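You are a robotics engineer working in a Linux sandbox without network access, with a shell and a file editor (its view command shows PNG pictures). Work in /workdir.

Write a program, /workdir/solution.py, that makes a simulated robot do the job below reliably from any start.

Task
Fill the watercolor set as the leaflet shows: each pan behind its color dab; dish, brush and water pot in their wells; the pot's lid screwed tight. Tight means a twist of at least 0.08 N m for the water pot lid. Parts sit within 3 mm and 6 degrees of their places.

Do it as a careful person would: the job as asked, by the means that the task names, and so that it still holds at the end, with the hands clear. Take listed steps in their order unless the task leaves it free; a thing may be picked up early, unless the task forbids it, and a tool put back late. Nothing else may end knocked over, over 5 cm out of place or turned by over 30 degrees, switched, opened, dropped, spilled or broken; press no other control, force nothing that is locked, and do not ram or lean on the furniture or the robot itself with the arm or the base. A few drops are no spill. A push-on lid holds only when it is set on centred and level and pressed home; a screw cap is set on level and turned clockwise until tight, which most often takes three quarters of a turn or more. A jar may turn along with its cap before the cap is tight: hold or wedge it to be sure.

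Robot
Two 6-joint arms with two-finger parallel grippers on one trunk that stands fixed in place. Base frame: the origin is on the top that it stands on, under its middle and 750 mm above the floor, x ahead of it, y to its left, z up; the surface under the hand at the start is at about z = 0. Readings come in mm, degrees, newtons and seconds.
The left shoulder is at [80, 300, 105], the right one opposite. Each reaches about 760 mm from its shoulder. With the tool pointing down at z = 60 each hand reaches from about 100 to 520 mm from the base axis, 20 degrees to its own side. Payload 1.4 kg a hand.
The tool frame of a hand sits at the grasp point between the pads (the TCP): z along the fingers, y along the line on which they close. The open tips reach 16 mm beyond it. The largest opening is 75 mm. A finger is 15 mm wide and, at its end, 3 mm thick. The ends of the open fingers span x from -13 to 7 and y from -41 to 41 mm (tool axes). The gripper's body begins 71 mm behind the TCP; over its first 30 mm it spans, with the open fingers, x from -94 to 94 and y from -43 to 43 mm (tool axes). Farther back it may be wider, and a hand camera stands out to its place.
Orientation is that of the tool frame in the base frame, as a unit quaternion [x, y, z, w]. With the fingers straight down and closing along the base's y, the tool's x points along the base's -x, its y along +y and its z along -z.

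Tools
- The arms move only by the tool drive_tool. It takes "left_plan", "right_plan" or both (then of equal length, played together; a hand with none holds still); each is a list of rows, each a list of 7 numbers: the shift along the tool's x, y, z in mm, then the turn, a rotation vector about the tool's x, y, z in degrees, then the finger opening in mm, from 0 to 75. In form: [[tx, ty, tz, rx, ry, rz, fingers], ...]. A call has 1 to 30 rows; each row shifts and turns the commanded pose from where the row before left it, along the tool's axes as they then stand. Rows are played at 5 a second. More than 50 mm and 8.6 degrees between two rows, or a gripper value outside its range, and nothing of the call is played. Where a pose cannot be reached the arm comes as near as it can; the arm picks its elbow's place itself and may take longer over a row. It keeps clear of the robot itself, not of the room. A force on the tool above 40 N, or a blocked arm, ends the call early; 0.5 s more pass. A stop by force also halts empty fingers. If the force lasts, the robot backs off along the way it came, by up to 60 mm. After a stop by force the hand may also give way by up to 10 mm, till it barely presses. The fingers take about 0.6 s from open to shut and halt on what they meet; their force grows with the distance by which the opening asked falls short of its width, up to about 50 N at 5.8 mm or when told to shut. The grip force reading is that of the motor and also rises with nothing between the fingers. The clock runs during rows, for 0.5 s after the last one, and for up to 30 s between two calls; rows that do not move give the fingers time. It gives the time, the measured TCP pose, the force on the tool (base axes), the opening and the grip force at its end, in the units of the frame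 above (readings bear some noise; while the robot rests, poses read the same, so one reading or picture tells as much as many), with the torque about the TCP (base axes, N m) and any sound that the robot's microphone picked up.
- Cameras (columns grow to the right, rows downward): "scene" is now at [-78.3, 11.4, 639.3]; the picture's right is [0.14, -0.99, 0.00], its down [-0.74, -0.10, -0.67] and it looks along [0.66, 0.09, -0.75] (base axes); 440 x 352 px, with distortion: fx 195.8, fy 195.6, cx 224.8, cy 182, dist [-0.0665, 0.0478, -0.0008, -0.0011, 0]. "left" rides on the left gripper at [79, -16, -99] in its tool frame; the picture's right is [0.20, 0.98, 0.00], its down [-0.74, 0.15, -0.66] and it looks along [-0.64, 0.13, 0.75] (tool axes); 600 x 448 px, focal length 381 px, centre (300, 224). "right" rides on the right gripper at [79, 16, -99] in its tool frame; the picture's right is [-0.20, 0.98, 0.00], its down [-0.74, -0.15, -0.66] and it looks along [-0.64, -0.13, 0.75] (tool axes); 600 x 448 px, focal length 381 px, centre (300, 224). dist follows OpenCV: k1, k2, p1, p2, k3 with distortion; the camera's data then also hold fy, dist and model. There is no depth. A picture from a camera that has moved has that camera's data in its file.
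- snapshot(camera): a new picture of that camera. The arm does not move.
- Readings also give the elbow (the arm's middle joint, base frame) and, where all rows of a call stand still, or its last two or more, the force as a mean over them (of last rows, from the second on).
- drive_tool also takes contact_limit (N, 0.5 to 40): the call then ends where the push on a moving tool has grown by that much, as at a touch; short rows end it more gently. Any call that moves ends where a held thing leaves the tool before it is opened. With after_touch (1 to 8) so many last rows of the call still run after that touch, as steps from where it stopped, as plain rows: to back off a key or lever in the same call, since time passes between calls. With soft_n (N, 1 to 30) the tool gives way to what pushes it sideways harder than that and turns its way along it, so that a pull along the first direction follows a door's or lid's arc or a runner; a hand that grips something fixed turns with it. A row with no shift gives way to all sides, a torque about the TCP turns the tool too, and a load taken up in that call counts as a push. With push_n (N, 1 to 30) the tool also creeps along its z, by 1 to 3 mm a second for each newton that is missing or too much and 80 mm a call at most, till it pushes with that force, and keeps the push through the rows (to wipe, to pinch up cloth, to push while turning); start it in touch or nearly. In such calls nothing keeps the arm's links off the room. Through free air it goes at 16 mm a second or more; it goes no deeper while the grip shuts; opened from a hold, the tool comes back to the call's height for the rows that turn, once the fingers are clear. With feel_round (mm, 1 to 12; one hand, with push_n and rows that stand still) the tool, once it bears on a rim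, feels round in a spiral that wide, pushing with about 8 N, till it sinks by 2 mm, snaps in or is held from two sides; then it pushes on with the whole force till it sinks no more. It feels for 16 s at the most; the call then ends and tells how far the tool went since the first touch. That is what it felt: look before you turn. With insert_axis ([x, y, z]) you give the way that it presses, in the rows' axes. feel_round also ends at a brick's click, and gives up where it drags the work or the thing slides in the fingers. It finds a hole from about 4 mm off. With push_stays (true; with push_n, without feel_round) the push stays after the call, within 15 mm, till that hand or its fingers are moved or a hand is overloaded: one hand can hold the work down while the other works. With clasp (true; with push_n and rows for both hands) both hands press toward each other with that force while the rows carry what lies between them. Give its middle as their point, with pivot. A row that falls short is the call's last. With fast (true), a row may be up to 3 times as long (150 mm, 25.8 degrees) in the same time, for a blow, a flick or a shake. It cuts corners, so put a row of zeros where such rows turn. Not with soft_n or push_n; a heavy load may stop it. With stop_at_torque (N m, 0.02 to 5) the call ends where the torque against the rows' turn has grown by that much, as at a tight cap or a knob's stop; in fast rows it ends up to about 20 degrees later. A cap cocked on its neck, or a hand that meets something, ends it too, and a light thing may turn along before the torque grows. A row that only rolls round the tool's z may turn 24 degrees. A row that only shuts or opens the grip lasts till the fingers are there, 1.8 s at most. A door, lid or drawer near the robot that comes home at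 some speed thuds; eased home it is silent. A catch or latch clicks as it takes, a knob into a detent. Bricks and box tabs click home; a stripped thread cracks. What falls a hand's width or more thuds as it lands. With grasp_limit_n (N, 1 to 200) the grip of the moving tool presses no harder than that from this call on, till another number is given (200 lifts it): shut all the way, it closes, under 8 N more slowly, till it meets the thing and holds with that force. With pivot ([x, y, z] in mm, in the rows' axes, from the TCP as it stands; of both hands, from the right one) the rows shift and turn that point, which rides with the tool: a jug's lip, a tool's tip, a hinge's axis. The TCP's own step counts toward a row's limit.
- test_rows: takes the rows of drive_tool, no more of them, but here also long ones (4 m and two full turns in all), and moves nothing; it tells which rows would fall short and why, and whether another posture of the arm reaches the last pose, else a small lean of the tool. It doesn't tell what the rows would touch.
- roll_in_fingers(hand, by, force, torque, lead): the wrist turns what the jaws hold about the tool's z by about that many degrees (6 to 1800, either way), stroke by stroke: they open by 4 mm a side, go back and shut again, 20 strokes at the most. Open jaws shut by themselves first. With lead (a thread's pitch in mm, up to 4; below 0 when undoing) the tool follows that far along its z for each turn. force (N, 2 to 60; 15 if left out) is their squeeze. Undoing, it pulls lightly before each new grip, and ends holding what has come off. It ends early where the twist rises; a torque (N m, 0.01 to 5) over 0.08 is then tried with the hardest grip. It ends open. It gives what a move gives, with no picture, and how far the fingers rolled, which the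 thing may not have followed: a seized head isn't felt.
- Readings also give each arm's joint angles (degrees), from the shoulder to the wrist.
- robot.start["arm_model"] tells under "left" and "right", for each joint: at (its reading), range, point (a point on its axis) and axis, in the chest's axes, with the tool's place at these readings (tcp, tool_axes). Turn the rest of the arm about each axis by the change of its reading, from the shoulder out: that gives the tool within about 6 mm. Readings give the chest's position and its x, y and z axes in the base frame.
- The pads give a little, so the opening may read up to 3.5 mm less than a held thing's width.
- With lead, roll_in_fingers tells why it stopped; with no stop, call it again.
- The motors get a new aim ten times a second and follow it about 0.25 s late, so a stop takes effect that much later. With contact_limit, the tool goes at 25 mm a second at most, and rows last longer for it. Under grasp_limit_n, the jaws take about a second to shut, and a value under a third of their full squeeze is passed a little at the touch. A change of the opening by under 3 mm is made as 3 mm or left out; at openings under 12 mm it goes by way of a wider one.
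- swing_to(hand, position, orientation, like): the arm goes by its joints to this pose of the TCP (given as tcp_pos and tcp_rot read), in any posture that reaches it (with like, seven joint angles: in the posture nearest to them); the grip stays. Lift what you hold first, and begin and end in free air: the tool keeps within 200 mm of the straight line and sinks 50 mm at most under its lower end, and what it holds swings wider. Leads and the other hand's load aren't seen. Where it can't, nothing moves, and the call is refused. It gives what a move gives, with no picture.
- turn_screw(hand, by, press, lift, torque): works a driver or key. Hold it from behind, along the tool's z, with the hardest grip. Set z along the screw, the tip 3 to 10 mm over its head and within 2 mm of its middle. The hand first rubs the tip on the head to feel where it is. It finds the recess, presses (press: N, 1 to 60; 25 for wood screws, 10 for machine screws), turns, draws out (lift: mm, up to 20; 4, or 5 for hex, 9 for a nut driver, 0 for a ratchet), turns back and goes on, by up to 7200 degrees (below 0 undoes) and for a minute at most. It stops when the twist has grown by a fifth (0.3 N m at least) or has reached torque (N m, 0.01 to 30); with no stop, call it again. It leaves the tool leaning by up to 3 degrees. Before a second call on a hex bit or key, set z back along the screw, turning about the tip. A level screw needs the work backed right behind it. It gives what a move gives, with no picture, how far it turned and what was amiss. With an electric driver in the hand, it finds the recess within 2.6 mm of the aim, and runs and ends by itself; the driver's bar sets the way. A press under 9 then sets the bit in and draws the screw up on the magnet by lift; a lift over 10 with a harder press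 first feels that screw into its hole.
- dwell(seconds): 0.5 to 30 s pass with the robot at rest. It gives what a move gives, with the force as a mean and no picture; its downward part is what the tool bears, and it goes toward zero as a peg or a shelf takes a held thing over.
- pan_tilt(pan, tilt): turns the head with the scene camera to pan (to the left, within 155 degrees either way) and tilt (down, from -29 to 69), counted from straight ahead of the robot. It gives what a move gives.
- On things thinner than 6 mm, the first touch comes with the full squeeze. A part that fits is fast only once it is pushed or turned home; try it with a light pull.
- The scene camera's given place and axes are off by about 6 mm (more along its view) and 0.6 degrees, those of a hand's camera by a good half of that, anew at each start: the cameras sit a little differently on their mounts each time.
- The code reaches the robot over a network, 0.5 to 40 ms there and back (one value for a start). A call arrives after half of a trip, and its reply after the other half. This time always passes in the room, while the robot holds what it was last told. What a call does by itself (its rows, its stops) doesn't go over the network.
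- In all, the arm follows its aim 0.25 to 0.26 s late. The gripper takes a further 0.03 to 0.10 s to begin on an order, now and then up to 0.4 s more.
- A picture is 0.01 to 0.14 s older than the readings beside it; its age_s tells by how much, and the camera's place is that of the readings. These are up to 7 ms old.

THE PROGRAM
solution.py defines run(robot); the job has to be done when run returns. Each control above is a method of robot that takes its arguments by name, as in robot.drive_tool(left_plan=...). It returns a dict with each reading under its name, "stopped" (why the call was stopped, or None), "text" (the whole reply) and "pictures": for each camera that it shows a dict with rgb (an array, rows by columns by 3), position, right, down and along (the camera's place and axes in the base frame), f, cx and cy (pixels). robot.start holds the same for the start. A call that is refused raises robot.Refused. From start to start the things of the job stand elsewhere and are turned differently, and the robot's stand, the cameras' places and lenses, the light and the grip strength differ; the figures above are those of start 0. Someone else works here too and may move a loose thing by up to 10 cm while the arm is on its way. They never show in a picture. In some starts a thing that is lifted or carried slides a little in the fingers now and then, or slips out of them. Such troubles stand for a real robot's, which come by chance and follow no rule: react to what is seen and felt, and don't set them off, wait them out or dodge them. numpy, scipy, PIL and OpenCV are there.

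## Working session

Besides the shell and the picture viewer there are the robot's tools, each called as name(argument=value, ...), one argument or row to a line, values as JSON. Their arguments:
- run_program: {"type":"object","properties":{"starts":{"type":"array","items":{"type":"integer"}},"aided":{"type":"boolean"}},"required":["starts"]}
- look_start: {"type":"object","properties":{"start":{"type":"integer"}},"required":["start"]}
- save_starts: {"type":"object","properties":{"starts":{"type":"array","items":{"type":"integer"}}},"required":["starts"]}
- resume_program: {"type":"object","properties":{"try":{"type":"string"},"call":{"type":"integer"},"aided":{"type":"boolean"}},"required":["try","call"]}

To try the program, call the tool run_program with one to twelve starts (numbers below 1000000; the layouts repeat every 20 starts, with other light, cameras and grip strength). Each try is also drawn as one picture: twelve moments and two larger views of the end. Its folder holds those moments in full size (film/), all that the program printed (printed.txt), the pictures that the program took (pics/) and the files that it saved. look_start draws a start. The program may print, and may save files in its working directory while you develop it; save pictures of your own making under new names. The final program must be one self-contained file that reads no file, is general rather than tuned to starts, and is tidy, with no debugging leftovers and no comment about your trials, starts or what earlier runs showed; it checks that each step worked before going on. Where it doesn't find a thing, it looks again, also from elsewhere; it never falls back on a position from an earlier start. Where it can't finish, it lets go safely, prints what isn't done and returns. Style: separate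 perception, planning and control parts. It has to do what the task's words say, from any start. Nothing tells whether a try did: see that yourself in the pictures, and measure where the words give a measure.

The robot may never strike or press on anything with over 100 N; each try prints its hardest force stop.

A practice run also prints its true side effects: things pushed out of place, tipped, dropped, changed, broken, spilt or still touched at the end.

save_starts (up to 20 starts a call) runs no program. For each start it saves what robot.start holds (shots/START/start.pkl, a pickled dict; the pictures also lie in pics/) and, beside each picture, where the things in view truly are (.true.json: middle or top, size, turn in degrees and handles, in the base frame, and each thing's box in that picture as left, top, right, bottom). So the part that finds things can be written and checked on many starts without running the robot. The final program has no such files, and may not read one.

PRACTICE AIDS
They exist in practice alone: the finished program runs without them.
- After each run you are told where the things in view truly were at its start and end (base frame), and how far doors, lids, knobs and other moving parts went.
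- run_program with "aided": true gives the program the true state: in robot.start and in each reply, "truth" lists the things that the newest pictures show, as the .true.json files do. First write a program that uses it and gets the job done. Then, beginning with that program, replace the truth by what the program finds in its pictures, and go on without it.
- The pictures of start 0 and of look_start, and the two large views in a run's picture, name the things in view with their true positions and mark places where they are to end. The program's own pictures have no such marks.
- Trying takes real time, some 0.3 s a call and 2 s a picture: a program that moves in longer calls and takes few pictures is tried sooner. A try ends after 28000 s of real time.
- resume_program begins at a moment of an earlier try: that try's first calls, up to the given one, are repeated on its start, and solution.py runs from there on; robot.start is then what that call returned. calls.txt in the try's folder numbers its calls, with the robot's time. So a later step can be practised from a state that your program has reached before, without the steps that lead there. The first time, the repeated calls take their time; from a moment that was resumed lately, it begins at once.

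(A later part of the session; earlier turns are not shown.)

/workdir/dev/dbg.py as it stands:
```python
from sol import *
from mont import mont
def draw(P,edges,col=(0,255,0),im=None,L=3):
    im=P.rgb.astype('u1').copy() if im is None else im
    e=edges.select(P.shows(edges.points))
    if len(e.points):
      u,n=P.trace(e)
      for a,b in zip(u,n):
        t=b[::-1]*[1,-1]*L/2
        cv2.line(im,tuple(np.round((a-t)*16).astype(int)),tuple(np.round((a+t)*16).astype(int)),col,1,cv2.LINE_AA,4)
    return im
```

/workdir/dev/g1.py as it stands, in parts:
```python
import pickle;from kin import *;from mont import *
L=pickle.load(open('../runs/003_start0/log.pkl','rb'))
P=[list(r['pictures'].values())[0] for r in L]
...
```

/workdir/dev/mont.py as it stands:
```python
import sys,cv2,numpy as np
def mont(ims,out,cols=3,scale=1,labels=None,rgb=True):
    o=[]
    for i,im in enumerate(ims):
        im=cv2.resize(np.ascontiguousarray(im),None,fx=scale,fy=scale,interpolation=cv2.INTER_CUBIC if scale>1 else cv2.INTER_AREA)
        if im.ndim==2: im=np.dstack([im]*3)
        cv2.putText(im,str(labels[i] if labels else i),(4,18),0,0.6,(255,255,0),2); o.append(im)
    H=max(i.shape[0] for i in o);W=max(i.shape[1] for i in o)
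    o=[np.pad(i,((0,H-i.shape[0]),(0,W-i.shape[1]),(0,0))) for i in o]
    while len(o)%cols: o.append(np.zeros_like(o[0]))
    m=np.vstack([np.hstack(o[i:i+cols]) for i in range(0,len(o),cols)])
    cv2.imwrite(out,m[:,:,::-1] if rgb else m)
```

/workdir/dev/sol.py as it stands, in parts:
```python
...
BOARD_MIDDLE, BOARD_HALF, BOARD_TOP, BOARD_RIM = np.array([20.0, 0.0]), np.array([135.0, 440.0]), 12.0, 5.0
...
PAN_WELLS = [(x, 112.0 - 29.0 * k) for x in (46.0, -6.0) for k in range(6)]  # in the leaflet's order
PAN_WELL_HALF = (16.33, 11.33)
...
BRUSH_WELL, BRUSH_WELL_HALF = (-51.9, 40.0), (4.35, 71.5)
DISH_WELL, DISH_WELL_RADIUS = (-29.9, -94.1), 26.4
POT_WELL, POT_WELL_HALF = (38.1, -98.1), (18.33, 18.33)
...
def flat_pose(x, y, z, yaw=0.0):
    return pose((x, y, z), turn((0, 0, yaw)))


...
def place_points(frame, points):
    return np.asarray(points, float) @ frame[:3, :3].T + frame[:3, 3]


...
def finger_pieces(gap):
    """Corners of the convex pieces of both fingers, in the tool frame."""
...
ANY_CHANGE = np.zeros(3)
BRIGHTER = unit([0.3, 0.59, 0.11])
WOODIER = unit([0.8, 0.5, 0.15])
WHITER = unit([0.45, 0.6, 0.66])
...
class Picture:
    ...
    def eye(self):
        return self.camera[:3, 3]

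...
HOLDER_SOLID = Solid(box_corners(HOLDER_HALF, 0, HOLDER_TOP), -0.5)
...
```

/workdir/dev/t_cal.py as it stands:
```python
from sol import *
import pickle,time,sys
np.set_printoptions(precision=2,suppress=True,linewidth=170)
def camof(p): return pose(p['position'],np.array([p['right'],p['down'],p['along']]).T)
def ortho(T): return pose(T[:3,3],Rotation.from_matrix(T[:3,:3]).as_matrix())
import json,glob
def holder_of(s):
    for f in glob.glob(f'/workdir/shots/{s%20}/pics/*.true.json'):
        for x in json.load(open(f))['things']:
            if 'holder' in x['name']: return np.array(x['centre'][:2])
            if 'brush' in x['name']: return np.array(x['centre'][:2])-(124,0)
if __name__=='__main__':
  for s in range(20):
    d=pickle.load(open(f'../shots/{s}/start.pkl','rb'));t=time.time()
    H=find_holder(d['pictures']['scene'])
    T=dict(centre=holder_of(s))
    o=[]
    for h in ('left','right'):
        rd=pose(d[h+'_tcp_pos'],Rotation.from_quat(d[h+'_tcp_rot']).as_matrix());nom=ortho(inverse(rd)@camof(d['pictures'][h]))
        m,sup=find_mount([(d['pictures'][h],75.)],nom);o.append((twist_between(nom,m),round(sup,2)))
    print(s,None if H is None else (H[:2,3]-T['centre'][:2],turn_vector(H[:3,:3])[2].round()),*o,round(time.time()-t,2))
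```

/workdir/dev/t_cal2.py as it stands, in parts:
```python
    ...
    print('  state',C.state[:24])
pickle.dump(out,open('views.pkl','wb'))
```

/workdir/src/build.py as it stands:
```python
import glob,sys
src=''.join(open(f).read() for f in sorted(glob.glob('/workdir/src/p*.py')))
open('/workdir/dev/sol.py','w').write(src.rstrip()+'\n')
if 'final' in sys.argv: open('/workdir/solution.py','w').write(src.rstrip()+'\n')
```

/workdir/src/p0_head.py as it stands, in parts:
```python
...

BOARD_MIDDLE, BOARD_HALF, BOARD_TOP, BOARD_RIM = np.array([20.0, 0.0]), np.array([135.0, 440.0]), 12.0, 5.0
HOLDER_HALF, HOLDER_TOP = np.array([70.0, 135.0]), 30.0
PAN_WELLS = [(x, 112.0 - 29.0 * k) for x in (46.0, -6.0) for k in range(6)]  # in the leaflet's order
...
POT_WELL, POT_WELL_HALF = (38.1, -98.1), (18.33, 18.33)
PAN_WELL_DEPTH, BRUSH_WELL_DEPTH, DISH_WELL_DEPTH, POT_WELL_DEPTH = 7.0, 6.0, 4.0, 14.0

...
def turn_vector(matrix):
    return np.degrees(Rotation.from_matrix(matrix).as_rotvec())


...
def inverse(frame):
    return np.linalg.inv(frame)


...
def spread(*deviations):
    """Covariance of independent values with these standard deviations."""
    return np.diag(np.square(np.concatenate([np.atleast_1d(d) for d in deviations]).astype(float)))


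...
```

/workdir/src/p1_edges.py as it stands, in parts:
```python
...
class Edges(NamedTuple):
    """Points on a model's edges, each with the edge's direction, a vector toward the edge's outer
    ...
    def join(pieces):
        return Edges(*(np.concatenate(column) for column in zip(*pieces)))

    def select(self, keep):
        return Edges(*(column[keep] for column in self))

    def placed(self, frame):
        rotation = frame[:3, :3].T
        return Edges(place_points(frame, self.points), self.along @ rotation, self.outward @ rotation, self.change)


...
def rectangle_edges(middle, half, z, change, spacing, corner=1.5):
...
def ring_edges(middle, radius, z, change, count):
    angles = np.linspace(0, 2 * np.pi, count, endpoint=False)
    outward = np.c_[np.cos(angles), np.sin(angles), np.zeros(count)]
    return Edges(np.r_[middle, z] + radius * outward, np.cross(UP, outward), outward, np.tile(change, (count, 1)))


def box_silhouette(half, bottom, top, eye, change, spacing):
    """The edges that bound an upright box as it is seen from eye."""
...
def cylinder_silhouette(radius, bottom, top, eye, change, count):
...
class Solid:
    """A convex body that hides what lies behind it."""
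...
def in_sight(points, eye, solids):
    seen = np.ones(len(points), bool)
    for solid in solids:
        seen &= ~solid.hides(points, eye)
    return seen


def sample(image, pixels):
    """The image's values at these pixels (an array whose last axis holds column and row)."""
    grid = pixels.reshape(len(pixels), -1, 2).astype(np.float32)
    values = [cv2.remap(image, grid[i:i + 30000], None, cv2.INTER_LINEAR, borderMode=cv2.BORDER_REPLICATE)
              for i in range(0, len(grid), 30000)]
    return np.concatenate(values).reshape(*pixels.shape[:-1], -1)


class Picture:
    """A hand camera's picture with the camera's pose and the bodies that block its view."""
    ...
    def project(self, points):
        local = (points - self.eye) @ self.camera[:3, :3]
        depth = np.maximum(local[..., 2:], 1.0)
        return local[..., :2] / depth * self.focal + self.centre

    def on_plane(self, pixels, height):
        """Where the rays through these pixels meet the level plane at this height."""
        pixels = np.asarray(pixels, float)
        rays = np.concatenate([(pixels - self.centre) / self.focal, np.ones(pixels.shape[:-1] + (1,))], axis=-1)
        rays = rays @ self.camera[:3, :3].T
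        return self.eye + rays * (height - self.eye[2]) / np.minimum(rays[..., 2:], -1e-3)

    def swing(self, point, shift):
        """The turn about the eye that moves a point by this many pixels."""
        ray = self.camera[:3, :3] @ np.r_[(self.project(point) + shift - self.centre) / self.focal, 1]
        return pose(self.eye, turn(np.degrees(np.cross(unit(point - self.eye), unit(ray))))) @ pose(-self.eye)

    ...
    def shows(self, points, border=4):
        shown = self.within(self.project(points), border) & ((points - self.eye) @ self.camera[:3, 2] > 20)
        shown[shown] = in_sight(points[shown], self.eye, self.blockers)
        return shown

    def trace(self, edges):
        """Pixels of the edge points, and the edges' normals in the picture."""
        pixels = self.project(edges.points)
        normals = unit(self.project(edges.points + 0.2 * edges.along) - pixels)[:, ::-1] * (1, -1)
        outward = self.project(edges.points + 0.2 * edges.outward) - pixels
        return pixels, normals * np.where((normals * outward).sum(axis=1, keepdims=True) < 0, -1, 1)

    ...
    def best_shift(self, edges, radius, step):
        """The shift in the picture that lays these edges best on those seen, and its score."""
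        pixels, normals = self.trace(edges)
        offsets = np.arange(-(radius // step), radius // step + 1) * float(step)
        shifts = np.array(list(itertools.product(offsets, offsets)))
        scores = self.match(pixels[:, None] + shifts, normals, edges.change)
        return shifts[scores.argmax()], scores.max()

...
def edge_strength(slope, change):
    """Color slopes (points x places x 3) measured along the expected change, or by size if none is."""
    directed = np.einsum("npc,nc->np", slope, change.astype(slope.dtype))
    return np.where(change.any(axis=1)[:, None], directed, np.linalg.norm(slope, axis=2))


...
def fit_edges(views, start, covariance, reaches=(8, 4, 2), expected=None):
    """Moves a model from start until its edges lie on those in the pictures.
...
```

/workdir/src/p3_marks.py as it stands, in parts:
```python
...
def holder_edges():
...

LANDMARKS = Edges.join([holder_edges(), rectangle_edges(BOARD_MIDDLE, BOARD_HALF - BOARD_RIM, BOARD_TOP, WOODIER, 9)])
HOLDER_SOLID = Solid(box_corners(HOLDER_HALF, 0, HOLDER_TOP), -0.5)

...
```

```bash
cd /workdir/dev; cat > meas.py <<'E'
from t_cal import *
from dbg import *
V=pickle.load(open('views.pkl','rb'))
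def pics(k):
    o=[]
    for pic,cam,F,tr,H in V[k]:
        P=Picture(pic,cam);P.blockers=[Solid(place_points(F,c),1.5) for c in finger_pieces(75)];P.truth=tr;P.H=H;o.append(P)
    return o
ALL=[P for k in V for P in pics(k)]
def scan(name,f,vals,Ps=ALL):
    sc=[]
    for v in vals:
        tot=0;n=0
        for P in Ps:
            e=f(v,P)
            if e is None: continue
            e=e.select(P.shows(e.points))
            if len(e.points)==0: continue
            u,nn=P.trace(e);a=sample(P.rgb,(u+nn*.7)[:,None]);b=sample(P.rgb,(u-nn*.7)[:,None]);tot+=edge_strength(a-b,e.change).sum();n+=len(u)
        sc.append(tot/max(n,1))
    sc=np.array(sc);print(name,round(vals[sc.argmax()],2),dict(zip(np.round(vals,1).tolist(),sc.round(1).tolist())))
if __name__=='__main__':
    def floor(c,half,d,P):
        e=rectangle_edges(c,half,30-d,-WOODIER,4); keep=((P.eye-e.points)*e.outward).sum(1)<-60
        ray=e.points+(P.eye-e.points)*(d/(P.eye[2]-e.points[:,2:]))
        return e.select(keep&(np.abs(ray[:,:2]-c)<np.array(half)-.3).all(1))
    scan('pan',lambda d,P:Edges.join([floor(c,PAN_WELL_HALF,d,P) for c in PAN_WELLS[::3]]),np.arange(3,15,.5),ALL[::3])
    scan('pot',lambda d,P:floor(POT_WELL,POT_WELL_HALF,d,P),np.arange(5,19,.5))
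    scan('brush',lambda d,P:floor(BRUSH_WELL,BRUSH_WELL_HALF,d,P),np.arange(2,12,.5))
    def dfl(d,P):
        e=ring_edges(DISH_WELL,DISH_WELL_RADIUS,30-d,-WOODIER,30);return e.select(((P.eye-e.points)*e.outward).sum(1)<-90)
    scan('dish',dfl,np.arange(1,10,.5))
    for ax in (0,1):
      for sg in (1,-1):
        def rim(w,P):
            e=rectangle_edges(BOARD_MIDDLE,BOARD_HALF-w,12,WOODIER,20);e=e.select((e.outward[:,ax]*sg>.5)&(np.linalg.norm(e.points-P.eye,axis=1)<420));return e.select(in_sight(e.points,P.eye,[HOLDER_SOLID]))
        scan(f'rim{ax}{sg}',rim,np.arange(2,8,.5))
E
python3 meas.py; python3 -c "
import pickle
V=pickle.load(open('/workdir/dev/views.pkl','rb'))
print(V['004_start0','right'][2][3])"
```

```text
pan 6.0 {3.0: -3.299999952316284, 3.5: -2.5999999046325684, 4.0: -1.5, 4.5: 1.2999999523162842, 5.0: 9.699999809265137, 5.5: 23.799999237060547, 6.0: 29.299999237060547, 6.5: 18.899999618530273, 7.0: 8.800000190734863, 7.5: 6.099999904632568, 8.0: 7.0, 8.5: 8.399999618530273, 9.0: 9.699999809265137, 9.5: 10.399999618530273, 10.0: 10.600000381469727, 10.5: 10.699999809265137, 11.0: 10.199999809265137, 11.5: 9.899999618530273, 12.0: 9.600000381469727, 12.5: 9.0, 13.0: 8.5, 13.5: 7.900000095367432, 14.0: 7.800000190734863, 14.5: 7.0}
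pot 16.0 {5.0: -5.199999809265137, 5.5: -5.099999904632568, 6.0: -4.800000190734863, 6.5: -4.5, 7.0: -4.400000095367432, 7.5: -4.300000190734863, 8.0: -4.0, 8.5: -3.5999999046325684, 9.0: -3.5999999046325684, 9.5: -3.200000047683716, 10.0: -3.299999952316284, 10.5: -3.200000047683716, 11.0: -1.600000023841858, 11.5: 2.200000047683716, 12.0: 5.300000190734863, 12.5: 5.099999904632568, 13.0: 3.5, 13.5: 3.700000047683716, 14.0: 4.099999904632568, 14.5: 5.099999904632568, 15.0: 6.0, 15.5: 6.699999809265137, 16.0: 7.099999904632568, 16.5: 7.0, 17.0: 6.5, 17.5: 6.300000190734863, 18.0: 6.0, 18.5: 5.800000190734863}
brush 4.5 {2.0: -1.100000023841858, 2.5: -0.800000011920929, 3.0: -1.7999999523162842, 3.5: -0.8999999761581421, 4.0: 6.0, 4.5: 16.899999618530273, 5.0: 14.800000190734863, 5.5: 6.199999809265137, 6.0: 2.700000047683716, 6.5: 2.299999952316284, 7.0: 2.799999952316284, 7.5: 3.299999952316284, 8.0: 3.700000047683716, 8.5: 3.299999952316284, 9.0: 2.700000047683716, 9.5: 2.200000047683716, 10.0: 1.2000000476837158, 10.5: 0.10000000149011612, 11.0: 0.800000011920929, 11.5: -0.4000000059604645}
dish 5.0 {1.0: -16.200000762939453, 1.5: -3.0, 2.0: -0.699999988079071, 2.5: -1.100000023841858, 3.0: -1.899999976158142, 3.5: -2.700000047683716, 4.0: -0.30000001192092896, 4.5: 7.800000190734863, 5.0: 16.0, 5.5: 13.699999809265137, 6.0: 7.800000190734863, 6.5: 6.199999809265137, 7.0: 7.0, 7.5: 8.600000381469727, 8.0: 9.800000190734863, 8.5: 10.399999618530273, 9.0: 10.399999618530273, 9.5: 10.0}
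rim01 5.0 {2.0: 2.0, 2.5: 1.399999976158142, 3.0: 4.199999809265137, 3.5: 13.399999618530273, 4.0: 31.299999237060547, 4.5: 55.20000076293945, 5.0: 73.0, 5.5: 70.19999694824219, 6.0: 49.70000076293945, 6.5: 27.200000762939453, 7.0: 11.699999809265137, 7.5: 4.099999904632568}
rim0-1 6.0 {2.0: 1.600000023841858, 2.5: -0.699999988079071, 3.0: 0.0, 3.5: 0.10000000149011612, 4.0: 0.20000000298023224, 4.5: 1.2000000476837158, 5.0: 5.199999809265137, 5.5: 20.399999618530273, 6.0: 73.0, 6.5: 63.900001525878906, 7.0: 16.0, 7.5: 2.5}
rim11 2.0 {2.0: 0.0, 2.5: 0.0, 3.0: 0.0, 3.5: 0.0, 4.0: 0.0, 4.5: 0.0, 5.0: 0.0, 5.5: 0.0, 6.0: 0.0, 6.5: 0.0, 7.0: 0.0, 7.5: 0.0}
rim1-1 2.0 {2.0: 0.0, 2.5: 0.0, 3.0: 0.0, 3.5: 0.0, 4.0: 0.0, 4.5: 0.0, 5.0: 0.0, 5.5: 0.0, 6.0: 0.0, 6.5: 0.0, 7.0: 0.0, 7.5: 0.0}
[{'name': 'large watercolor pan', 'centre': [380.0, 440.0, 19.0], 'size': [22.0, 32.0, 14.0], 'yaw': -68.0, 'tilt': 0, 'foot_top_z': [12.0, 26.0]}, {'name': 'large watercolor pan', 'centre': [300.0, 440.0, 19.0], 'size': [22.0, 32.0, 14.0], 'yaw': -77.0, 'tilt': 0, 'foot_top_z': [12.0, 26.0]}, {'name': 'large watercolor pan', 'centre': [300.0, -70.0, 19.0], 'size': [22.0, 32.0, 14.0], 'yaw': -89.0, 'tilt': 0, 'foot_top_z': [12.0, 26.0]}, {'name': 'square water pot', 'centre': [290.0, -152.0, 33.0], 'size': [36.0, 36.0, 41.0], 'yaw': 81.0, 'tilt': 0, 'foot_top_z': [12.0, 53.0]}, {'name': 'large watercolor pan', 'centre': [220.0, 310.0, 19.0], 'size': [22.0, 32.0, 14.0], 'yaw': -99.0, 'tilt': 0, 'foot_top_z': [12.0, 26.0]}, {'name': 'large watercolor pan', 'centre': [380.0, 375.0, 19.0], 'size': [22.0, 32.0, 14.0], 'yaw': -110.0, 'tilt': 0, 'foot_top_z': [12.0, 26.0]}, {'name': 'short wash brush', 'centre': [409.0, 120.0, 23.0], 'size': [140.0, 8.0, 8.0], 'yaw': -90.0, 'tilt': 11, 'foot_top_z':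 [18.0, 28.0]}, {'name': 'large watercolor pan', 'centre': [220.0, -70.0, 19.0], 'size': [22.0, 32.0, 14.0], 'yaw': -95.0, 'tilt': 0, 'foot_top_z': [12.0, 26.0]}, {'name': 'large watercolor pan', 'centre': [220.0, 375.0, 19.0], 'size': [22.0, 32.0, 14.0], 'yaw': -94.0, 'tilt': 0, 'foot_top_z': [12.0, 26.0]}, {'name': 'large watercolor pan', 'centre': [363.0, -90.0, 19.0], 'size': [22.0, 32.0, 14.0], 'yaw': 19.0, 'tilt': 0, 'foot_top_z': [12.0, 26.0]}, {'name': 'large watercolor pan', 'centre': [307.0, 302.0, 19.0], 'size': [22.0, 32.0, 14.0], 'yaw': -143.0, 'tilt': 0, 'foot_top_z': [12.0, 26.0]}, {'name': 'small mixing dish', 'centre': [210.0, -222.0, 20.0], 'size': [52.0, 52.0, 15.0], 'yaw': 155.0, 'tilt': 0, 'foot_top_z': [12.0, 27.0]}, {'name': 'large watercolor pan', 'centre': [312.0, 390.0, 19.0], 'size': [22.0, 32.0, 14.0], 'yaw': -175.0, 'tilt': 0, 'foot_top_z': [12.0, 26.0]}, {'name': 'large watercolor pan', 'centre': [380.0, 310.0, 19.0], 'size': [22.0, 32.0, 14.0], 'yaw': -76.0, 'tilt': 0, 'foot_top_z': [12.0, 26.0]}, {'name': 'water pot lid', 'centre': [309.0, -283.0, 18.0], 'size': [33.0, 33.0, 12.0], 'yaw': 88.0, 'tilt': 0, 'foot_top_z': [12.0, 24.0]}, {'name': 'wooden pan holder', 'centre': [285.0, 120.0, 21.0], 'size': [270.0, 140.0, 18.0], 'yaw': -90.0, 'tilt': 0, 'foot_top_z': [12.0, 30.0]}]
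```

```bash
cd /workdir/dev; cat > meas2.py <<'E'
from meas import *
from scipy.optimize import minimize
def tpose(t,P):
    c=np.array(t['centre'],float);c[:2]-=P.H[:2];return flat_pose(c[0],c[1],12,t['yaw']+90)
def views_of(name,maxd=270):
    o=[]
    for P in ALL:
        for t in P.truth:
            if name in t['name'] and (t['tilt']==0 or name=='brush'):
                T=tpose(t,P);c=T[:3,3]+(0,0,10)
                pts=c+np.array([[0,0,0],[20,0,0],[-20,0,0],[0,20,0],[0,-20,0]])
                if np.linalg.norm(c-P.eye)<maxd and P.shows(pts).all(): o.append((P,T))
    return o
for n in ('pan','pot','dish','lid','brush'): print(n,len(views_of(n)),len(views_of(n,350)))
for ax,sg in ((0,1),(0,-1),(1,1),(1,-1)):
    def rim(w,P):
        e=rectangle_edges(BOARD_MIDDLE,BOARD_HALF-w,12.5,WOODIER,20);e=e.select((e.outward[:,ax]*sg>.5)&(np.linalg.norm(e.points-P.eye,axis=1)<620));return e.select(in_sight(e.points,P.eye,[HOLDER_SOLID]))
    scan(f'rim{ax}{sg}',rim,np.arange(4,9,.4))
# rectified brush
ims=[]
for P,T in views_of('brush',230)[:8]:
    g=np.stack([*np.meshgrid(np.arange(138,110,-.1),np.arange(80,-80,-.1),indexing='ij')],-1);g=np.dstack([g,np.full(g.shape[:2],23.)])
    ims.append(sample(P.rgb,P.project(g)).astype('u1'))
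    for y in range(0,1600,100): cv2.line(ims[-1],(y,0),(y,15),(255,255,0))
    cv2.line(ims[-1],(0,140),(60,140),(255,255,0))
mont(ims[:4],'../v/a.png',cols=1)
E
python3 meas2.py | cut -c1-300
```

```text
pan 117 233
pot 0 10
dish 0 0
lid 0 5
brush 45 105
rim01 6.0 {4.0: 13.399999618530273, 4.4: 25.5, 4.8: 42.599998474121094, 5.2: 61.099998474121094, 5.6: 73.69999694824219, 6.0: 74.0999984741211, 6.4: 63.29999923706055, 6.8: 47.0, 7.2: 31.0, 7.6: 18.399999618530273, 8.0: 9.800000190734863, 8.4: 4.699999809265137, 8.8: 2.0999999046325684}
rim0-1 6.4 {4.0: 0.6000000238418579, 4.4: 0.800000011920929, 4.8: 2.299999952316284, 5.2: 7.0, 5.6: 18.100000381469727, 6.0: 51.0, 6.4: 79.5, 6.8: 52.0, 7.2: 19.700000762939453, 7.6: 6.5, 8.0: 1.7000000476837158, 8.4: 0.20000000298023224, 8.8: -0.5}
rim11 6.4 {4.0: 83.5999984741211, 4.4: 90.4000015258789, 4.8: 95.69999694824219, 5.2: 101.69999694824219, 5.6: 106.69999694824219, 6.0: 109.9000015258789, 6.4: 111.30000305175781, 6.8: 110.69999694824219, 7.2: 108.80000305175781, 7.6: 102.69999694824219, 8.0: 93.9000015258789, 8.4: 84.30000305175781
rim1-1 4.8 {4.0: 69.9000015258789, 4.4: 71.9000015258789, 4.8: 72.69999694824219, 5.2: 72.69999694824219, 5.6: 72.0999984741211, 6.0: 70.5999984741211, 6.4: 68.5, 6.8: 65.5, 7.2: 61.900001525878906, 7.6: 57.79999923706055, 8.0: 53.5, 8.4: 48.400001525878906, 8.8: 44.20000076293945}
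```

View /workdir/v/a.png

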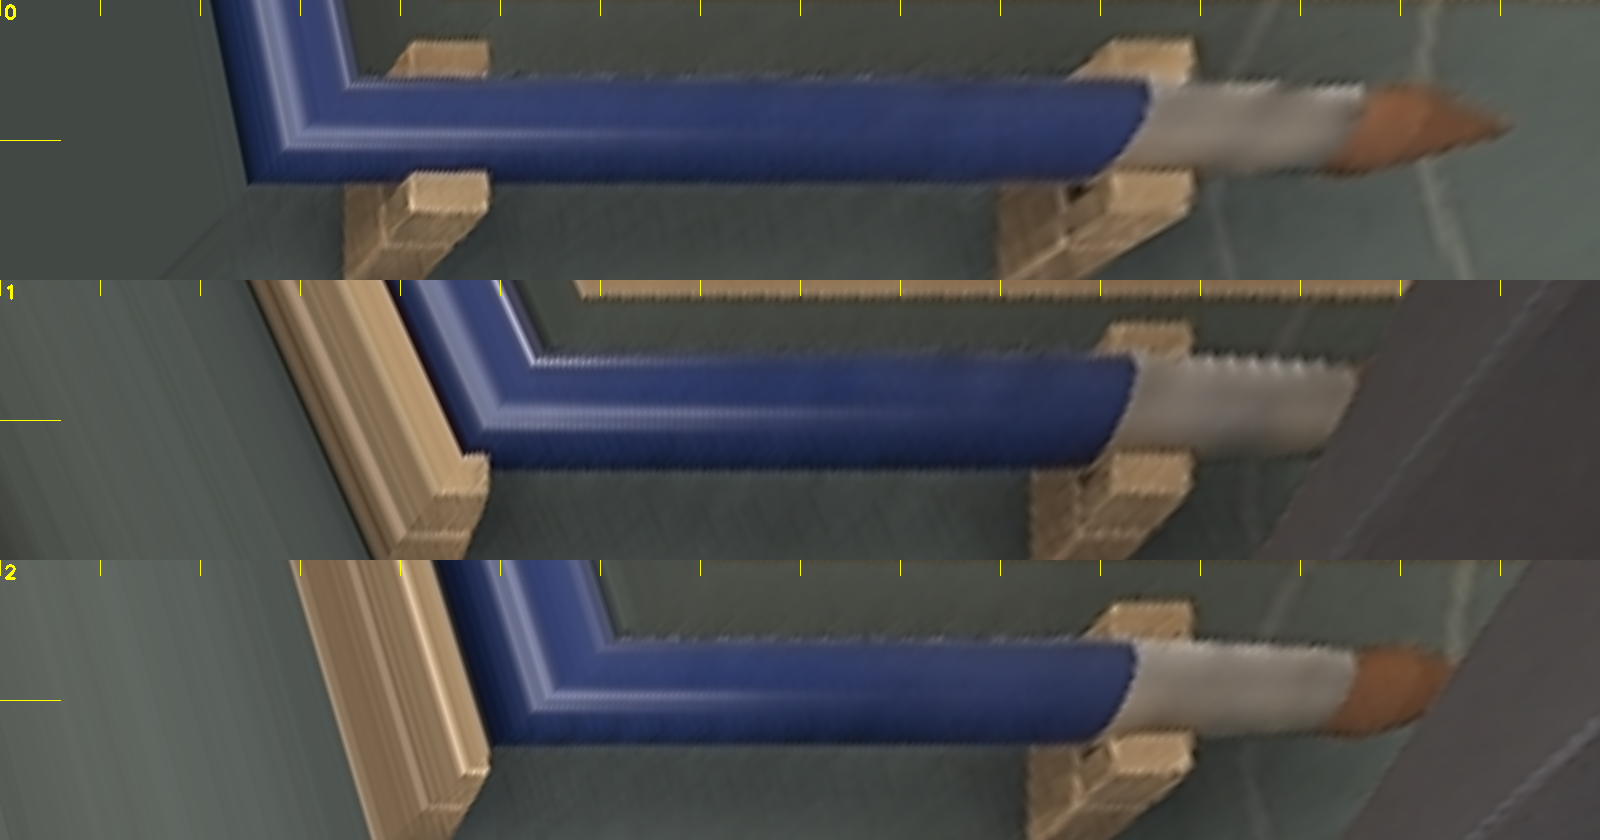

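```bash
cd /workdir; python3 - <<'E'
s=open('/workdir/src/p0_head.py').read()
s=s.replace("12.0, 5.0\nHOLDER","12.0, 6.1\nHOLDER").replace("= 7.0, 6.0, 4.0, 14.0","= 6.0, 4.7, 5.0, 12.0")
open('/workdir/src/p0_head.py','w').write(s)
s=open('/workdir/src/p3_marks.py').read()
s=s.replace("LANDMARKS = Edges.join([holder_edges(), rectangle_edges(BOARD_MIDDLE, BOARD_HALF - BOARD_RIM, BOARD_TOP, WOODIER, 9)])",
"LANDMARKS = Edges.join([holder_edges(),\n                        rectangle_edges(BOARD_MIDDLE, BOARD_HALF - BOARD_RIM, BOARD_TOP + 0.3, WOODIER, 9)])")
open('/workdir/src/p3_marks.py','w').write(s)
E
python3 src/build.py; cd dev; cat > meas3.py <<'E'
from t_cal import *
from dbg import *
L=pickle.load(open('../runs/003_start0/log.pkl','rb'))
pics=[p for l in L for k,p in l['pictures'].items() if k!='scene']
def pan(v): return lambda eye: Edges.join([rectangle_edges((0,0),v[:2],14,ANY_CHANGE,3),box_silhouette((16,11),0,14,eye,-WHITER,3)])
def pot(v): return lambda eye: Edges.join([ring_edges((0,0),v[2],41,BRIGHTER,24),ring_edges((0,0),v[1],41,ANY_CHANGE,24),box_silhouette((18,18),0,v[0],eye,-WHITER,3),rectangle_edges((0,0),(18,18),v[0],ANY_CHANGE,6)])
def dish(v): return lambda eye: Edges.join([ring_edges((0,0),v[0],15,BRIGHTER,40),cylinder_silhouette(26,0,v[1],eye,-WHITER,48)])
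def lid(v): return lambda eye: Edges.join([cylinder_silhouette(v[0],0,v[1],eye,ANY_CHANGE,40)])
ims=[]
for name,f,v0,i,px,z,yaw in (('pot',pot,[30,13,10],17,(298,318),35,0),('dish',dish,[23.3,15],18,(296,310),22,0),('lid',lid,[16.5,12],19,(298,298),20,0),('pan',pan,[14.7,9.7],17,(120,345),22,0),('pan',pan,[14.7,9.7],15,(325,305),22,-55),('pan',pan,[14.7,9.7],13,(150,262),22,-85)):
    P=Picture(pics[i],ortho(camof(pics[i])));u=np.array([599-px[0],447-px[1]]);c=P.on_plane(u,z);v=np.array(v0,float)
    best=None
    for dy in range(-16,17,4):
        T=flat_pose(c[0],c[1],12,yaw+dy);e=f(v)(place_points(inverse(T),P.eye)).placed(T);sh,sc=P.best_shift(e,14,1);T=P.swing(c,sh)@T
        ft=fit_edges([(P,f(v))],T,spread([8]*3,[3,3,10]),(8,8,4,2))
        if best is None or ft.support>best.support: best=ft
    T=best.pose
    def score(v):
        ft=fit_edges([(P,f(v))],T,spread([8]*3,[3,3,10]),(4,2));e=f(v)(place_points(inverse(ft.pose),P.eye)).placed(ft.pose);uu,nn=P.trace(e)
        return edge_strength(sample(P.rgb,(uu+nn*.6)[:,None])-sample(P.rgb,(uu-nn*.6)[:,None]),e.change).mean(),ft
    for it in range(2):
        for k in range(len(v)):
            c_=[v+np.eye(len(v))[k]*d for d in np.arange(-1.5,1.51,.15)];v=max(c_,key=lambda x:score(x)[0]);T=score(v)[1].pose
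    print(name,v,score(v)[1].support,T[:3,3],turn_vector(T[:3,:3]))
    big=Picture(dict(pics[i],rgb=cv2.resize(pics[i]['rgb'],None,fx=4,fy=4,interpolation=cv2.INTER_CUBIC)),P.camera);big.focal*=4;big.centre=P.centre*4+1.5;big.BODY_ROW=2000
    im=draw(big,f(v)(place_points(inverse(T),P.eye)).placed(T),(255,0,255));ims.append(im[4*u[1]-280:4*u[1]+280,4*u[0]-280:4*u[0]+280][::-1,::-1])
mont(ims,'../v/a.png')
E
python3 meas3.py
```

```text
pot [31.05 12.1   9.4 ] 0.9371989888868963 [ 292.69 -146.86    8.71] [ 1.64 -2.56 -8.1 ]
dish [23.3 15. ] 0.890104958829898 [ 212.81 -219.44    6.86] [ 0.78 -1.78 -0.86]
lid [18.6 12. ] 0.8923948650532032 [ 321.83 -286.88  -11.4 ] [-1.18  0.37 13.79]
pan [15.    9.85] 0.9763792894171771 [302.55 -63.97   8.01] [ 1.03 -1.61  1.63]
pan [16.2 10.9] 0.9726434103464693 [304.42 300.22  10.03] [  1.18   0.71 -54.19]
pan [14.85  9.7 ] 0.9798442666370415 [311.44 389.13   9.95] [ -0.43   0.98 -86.  ]
```

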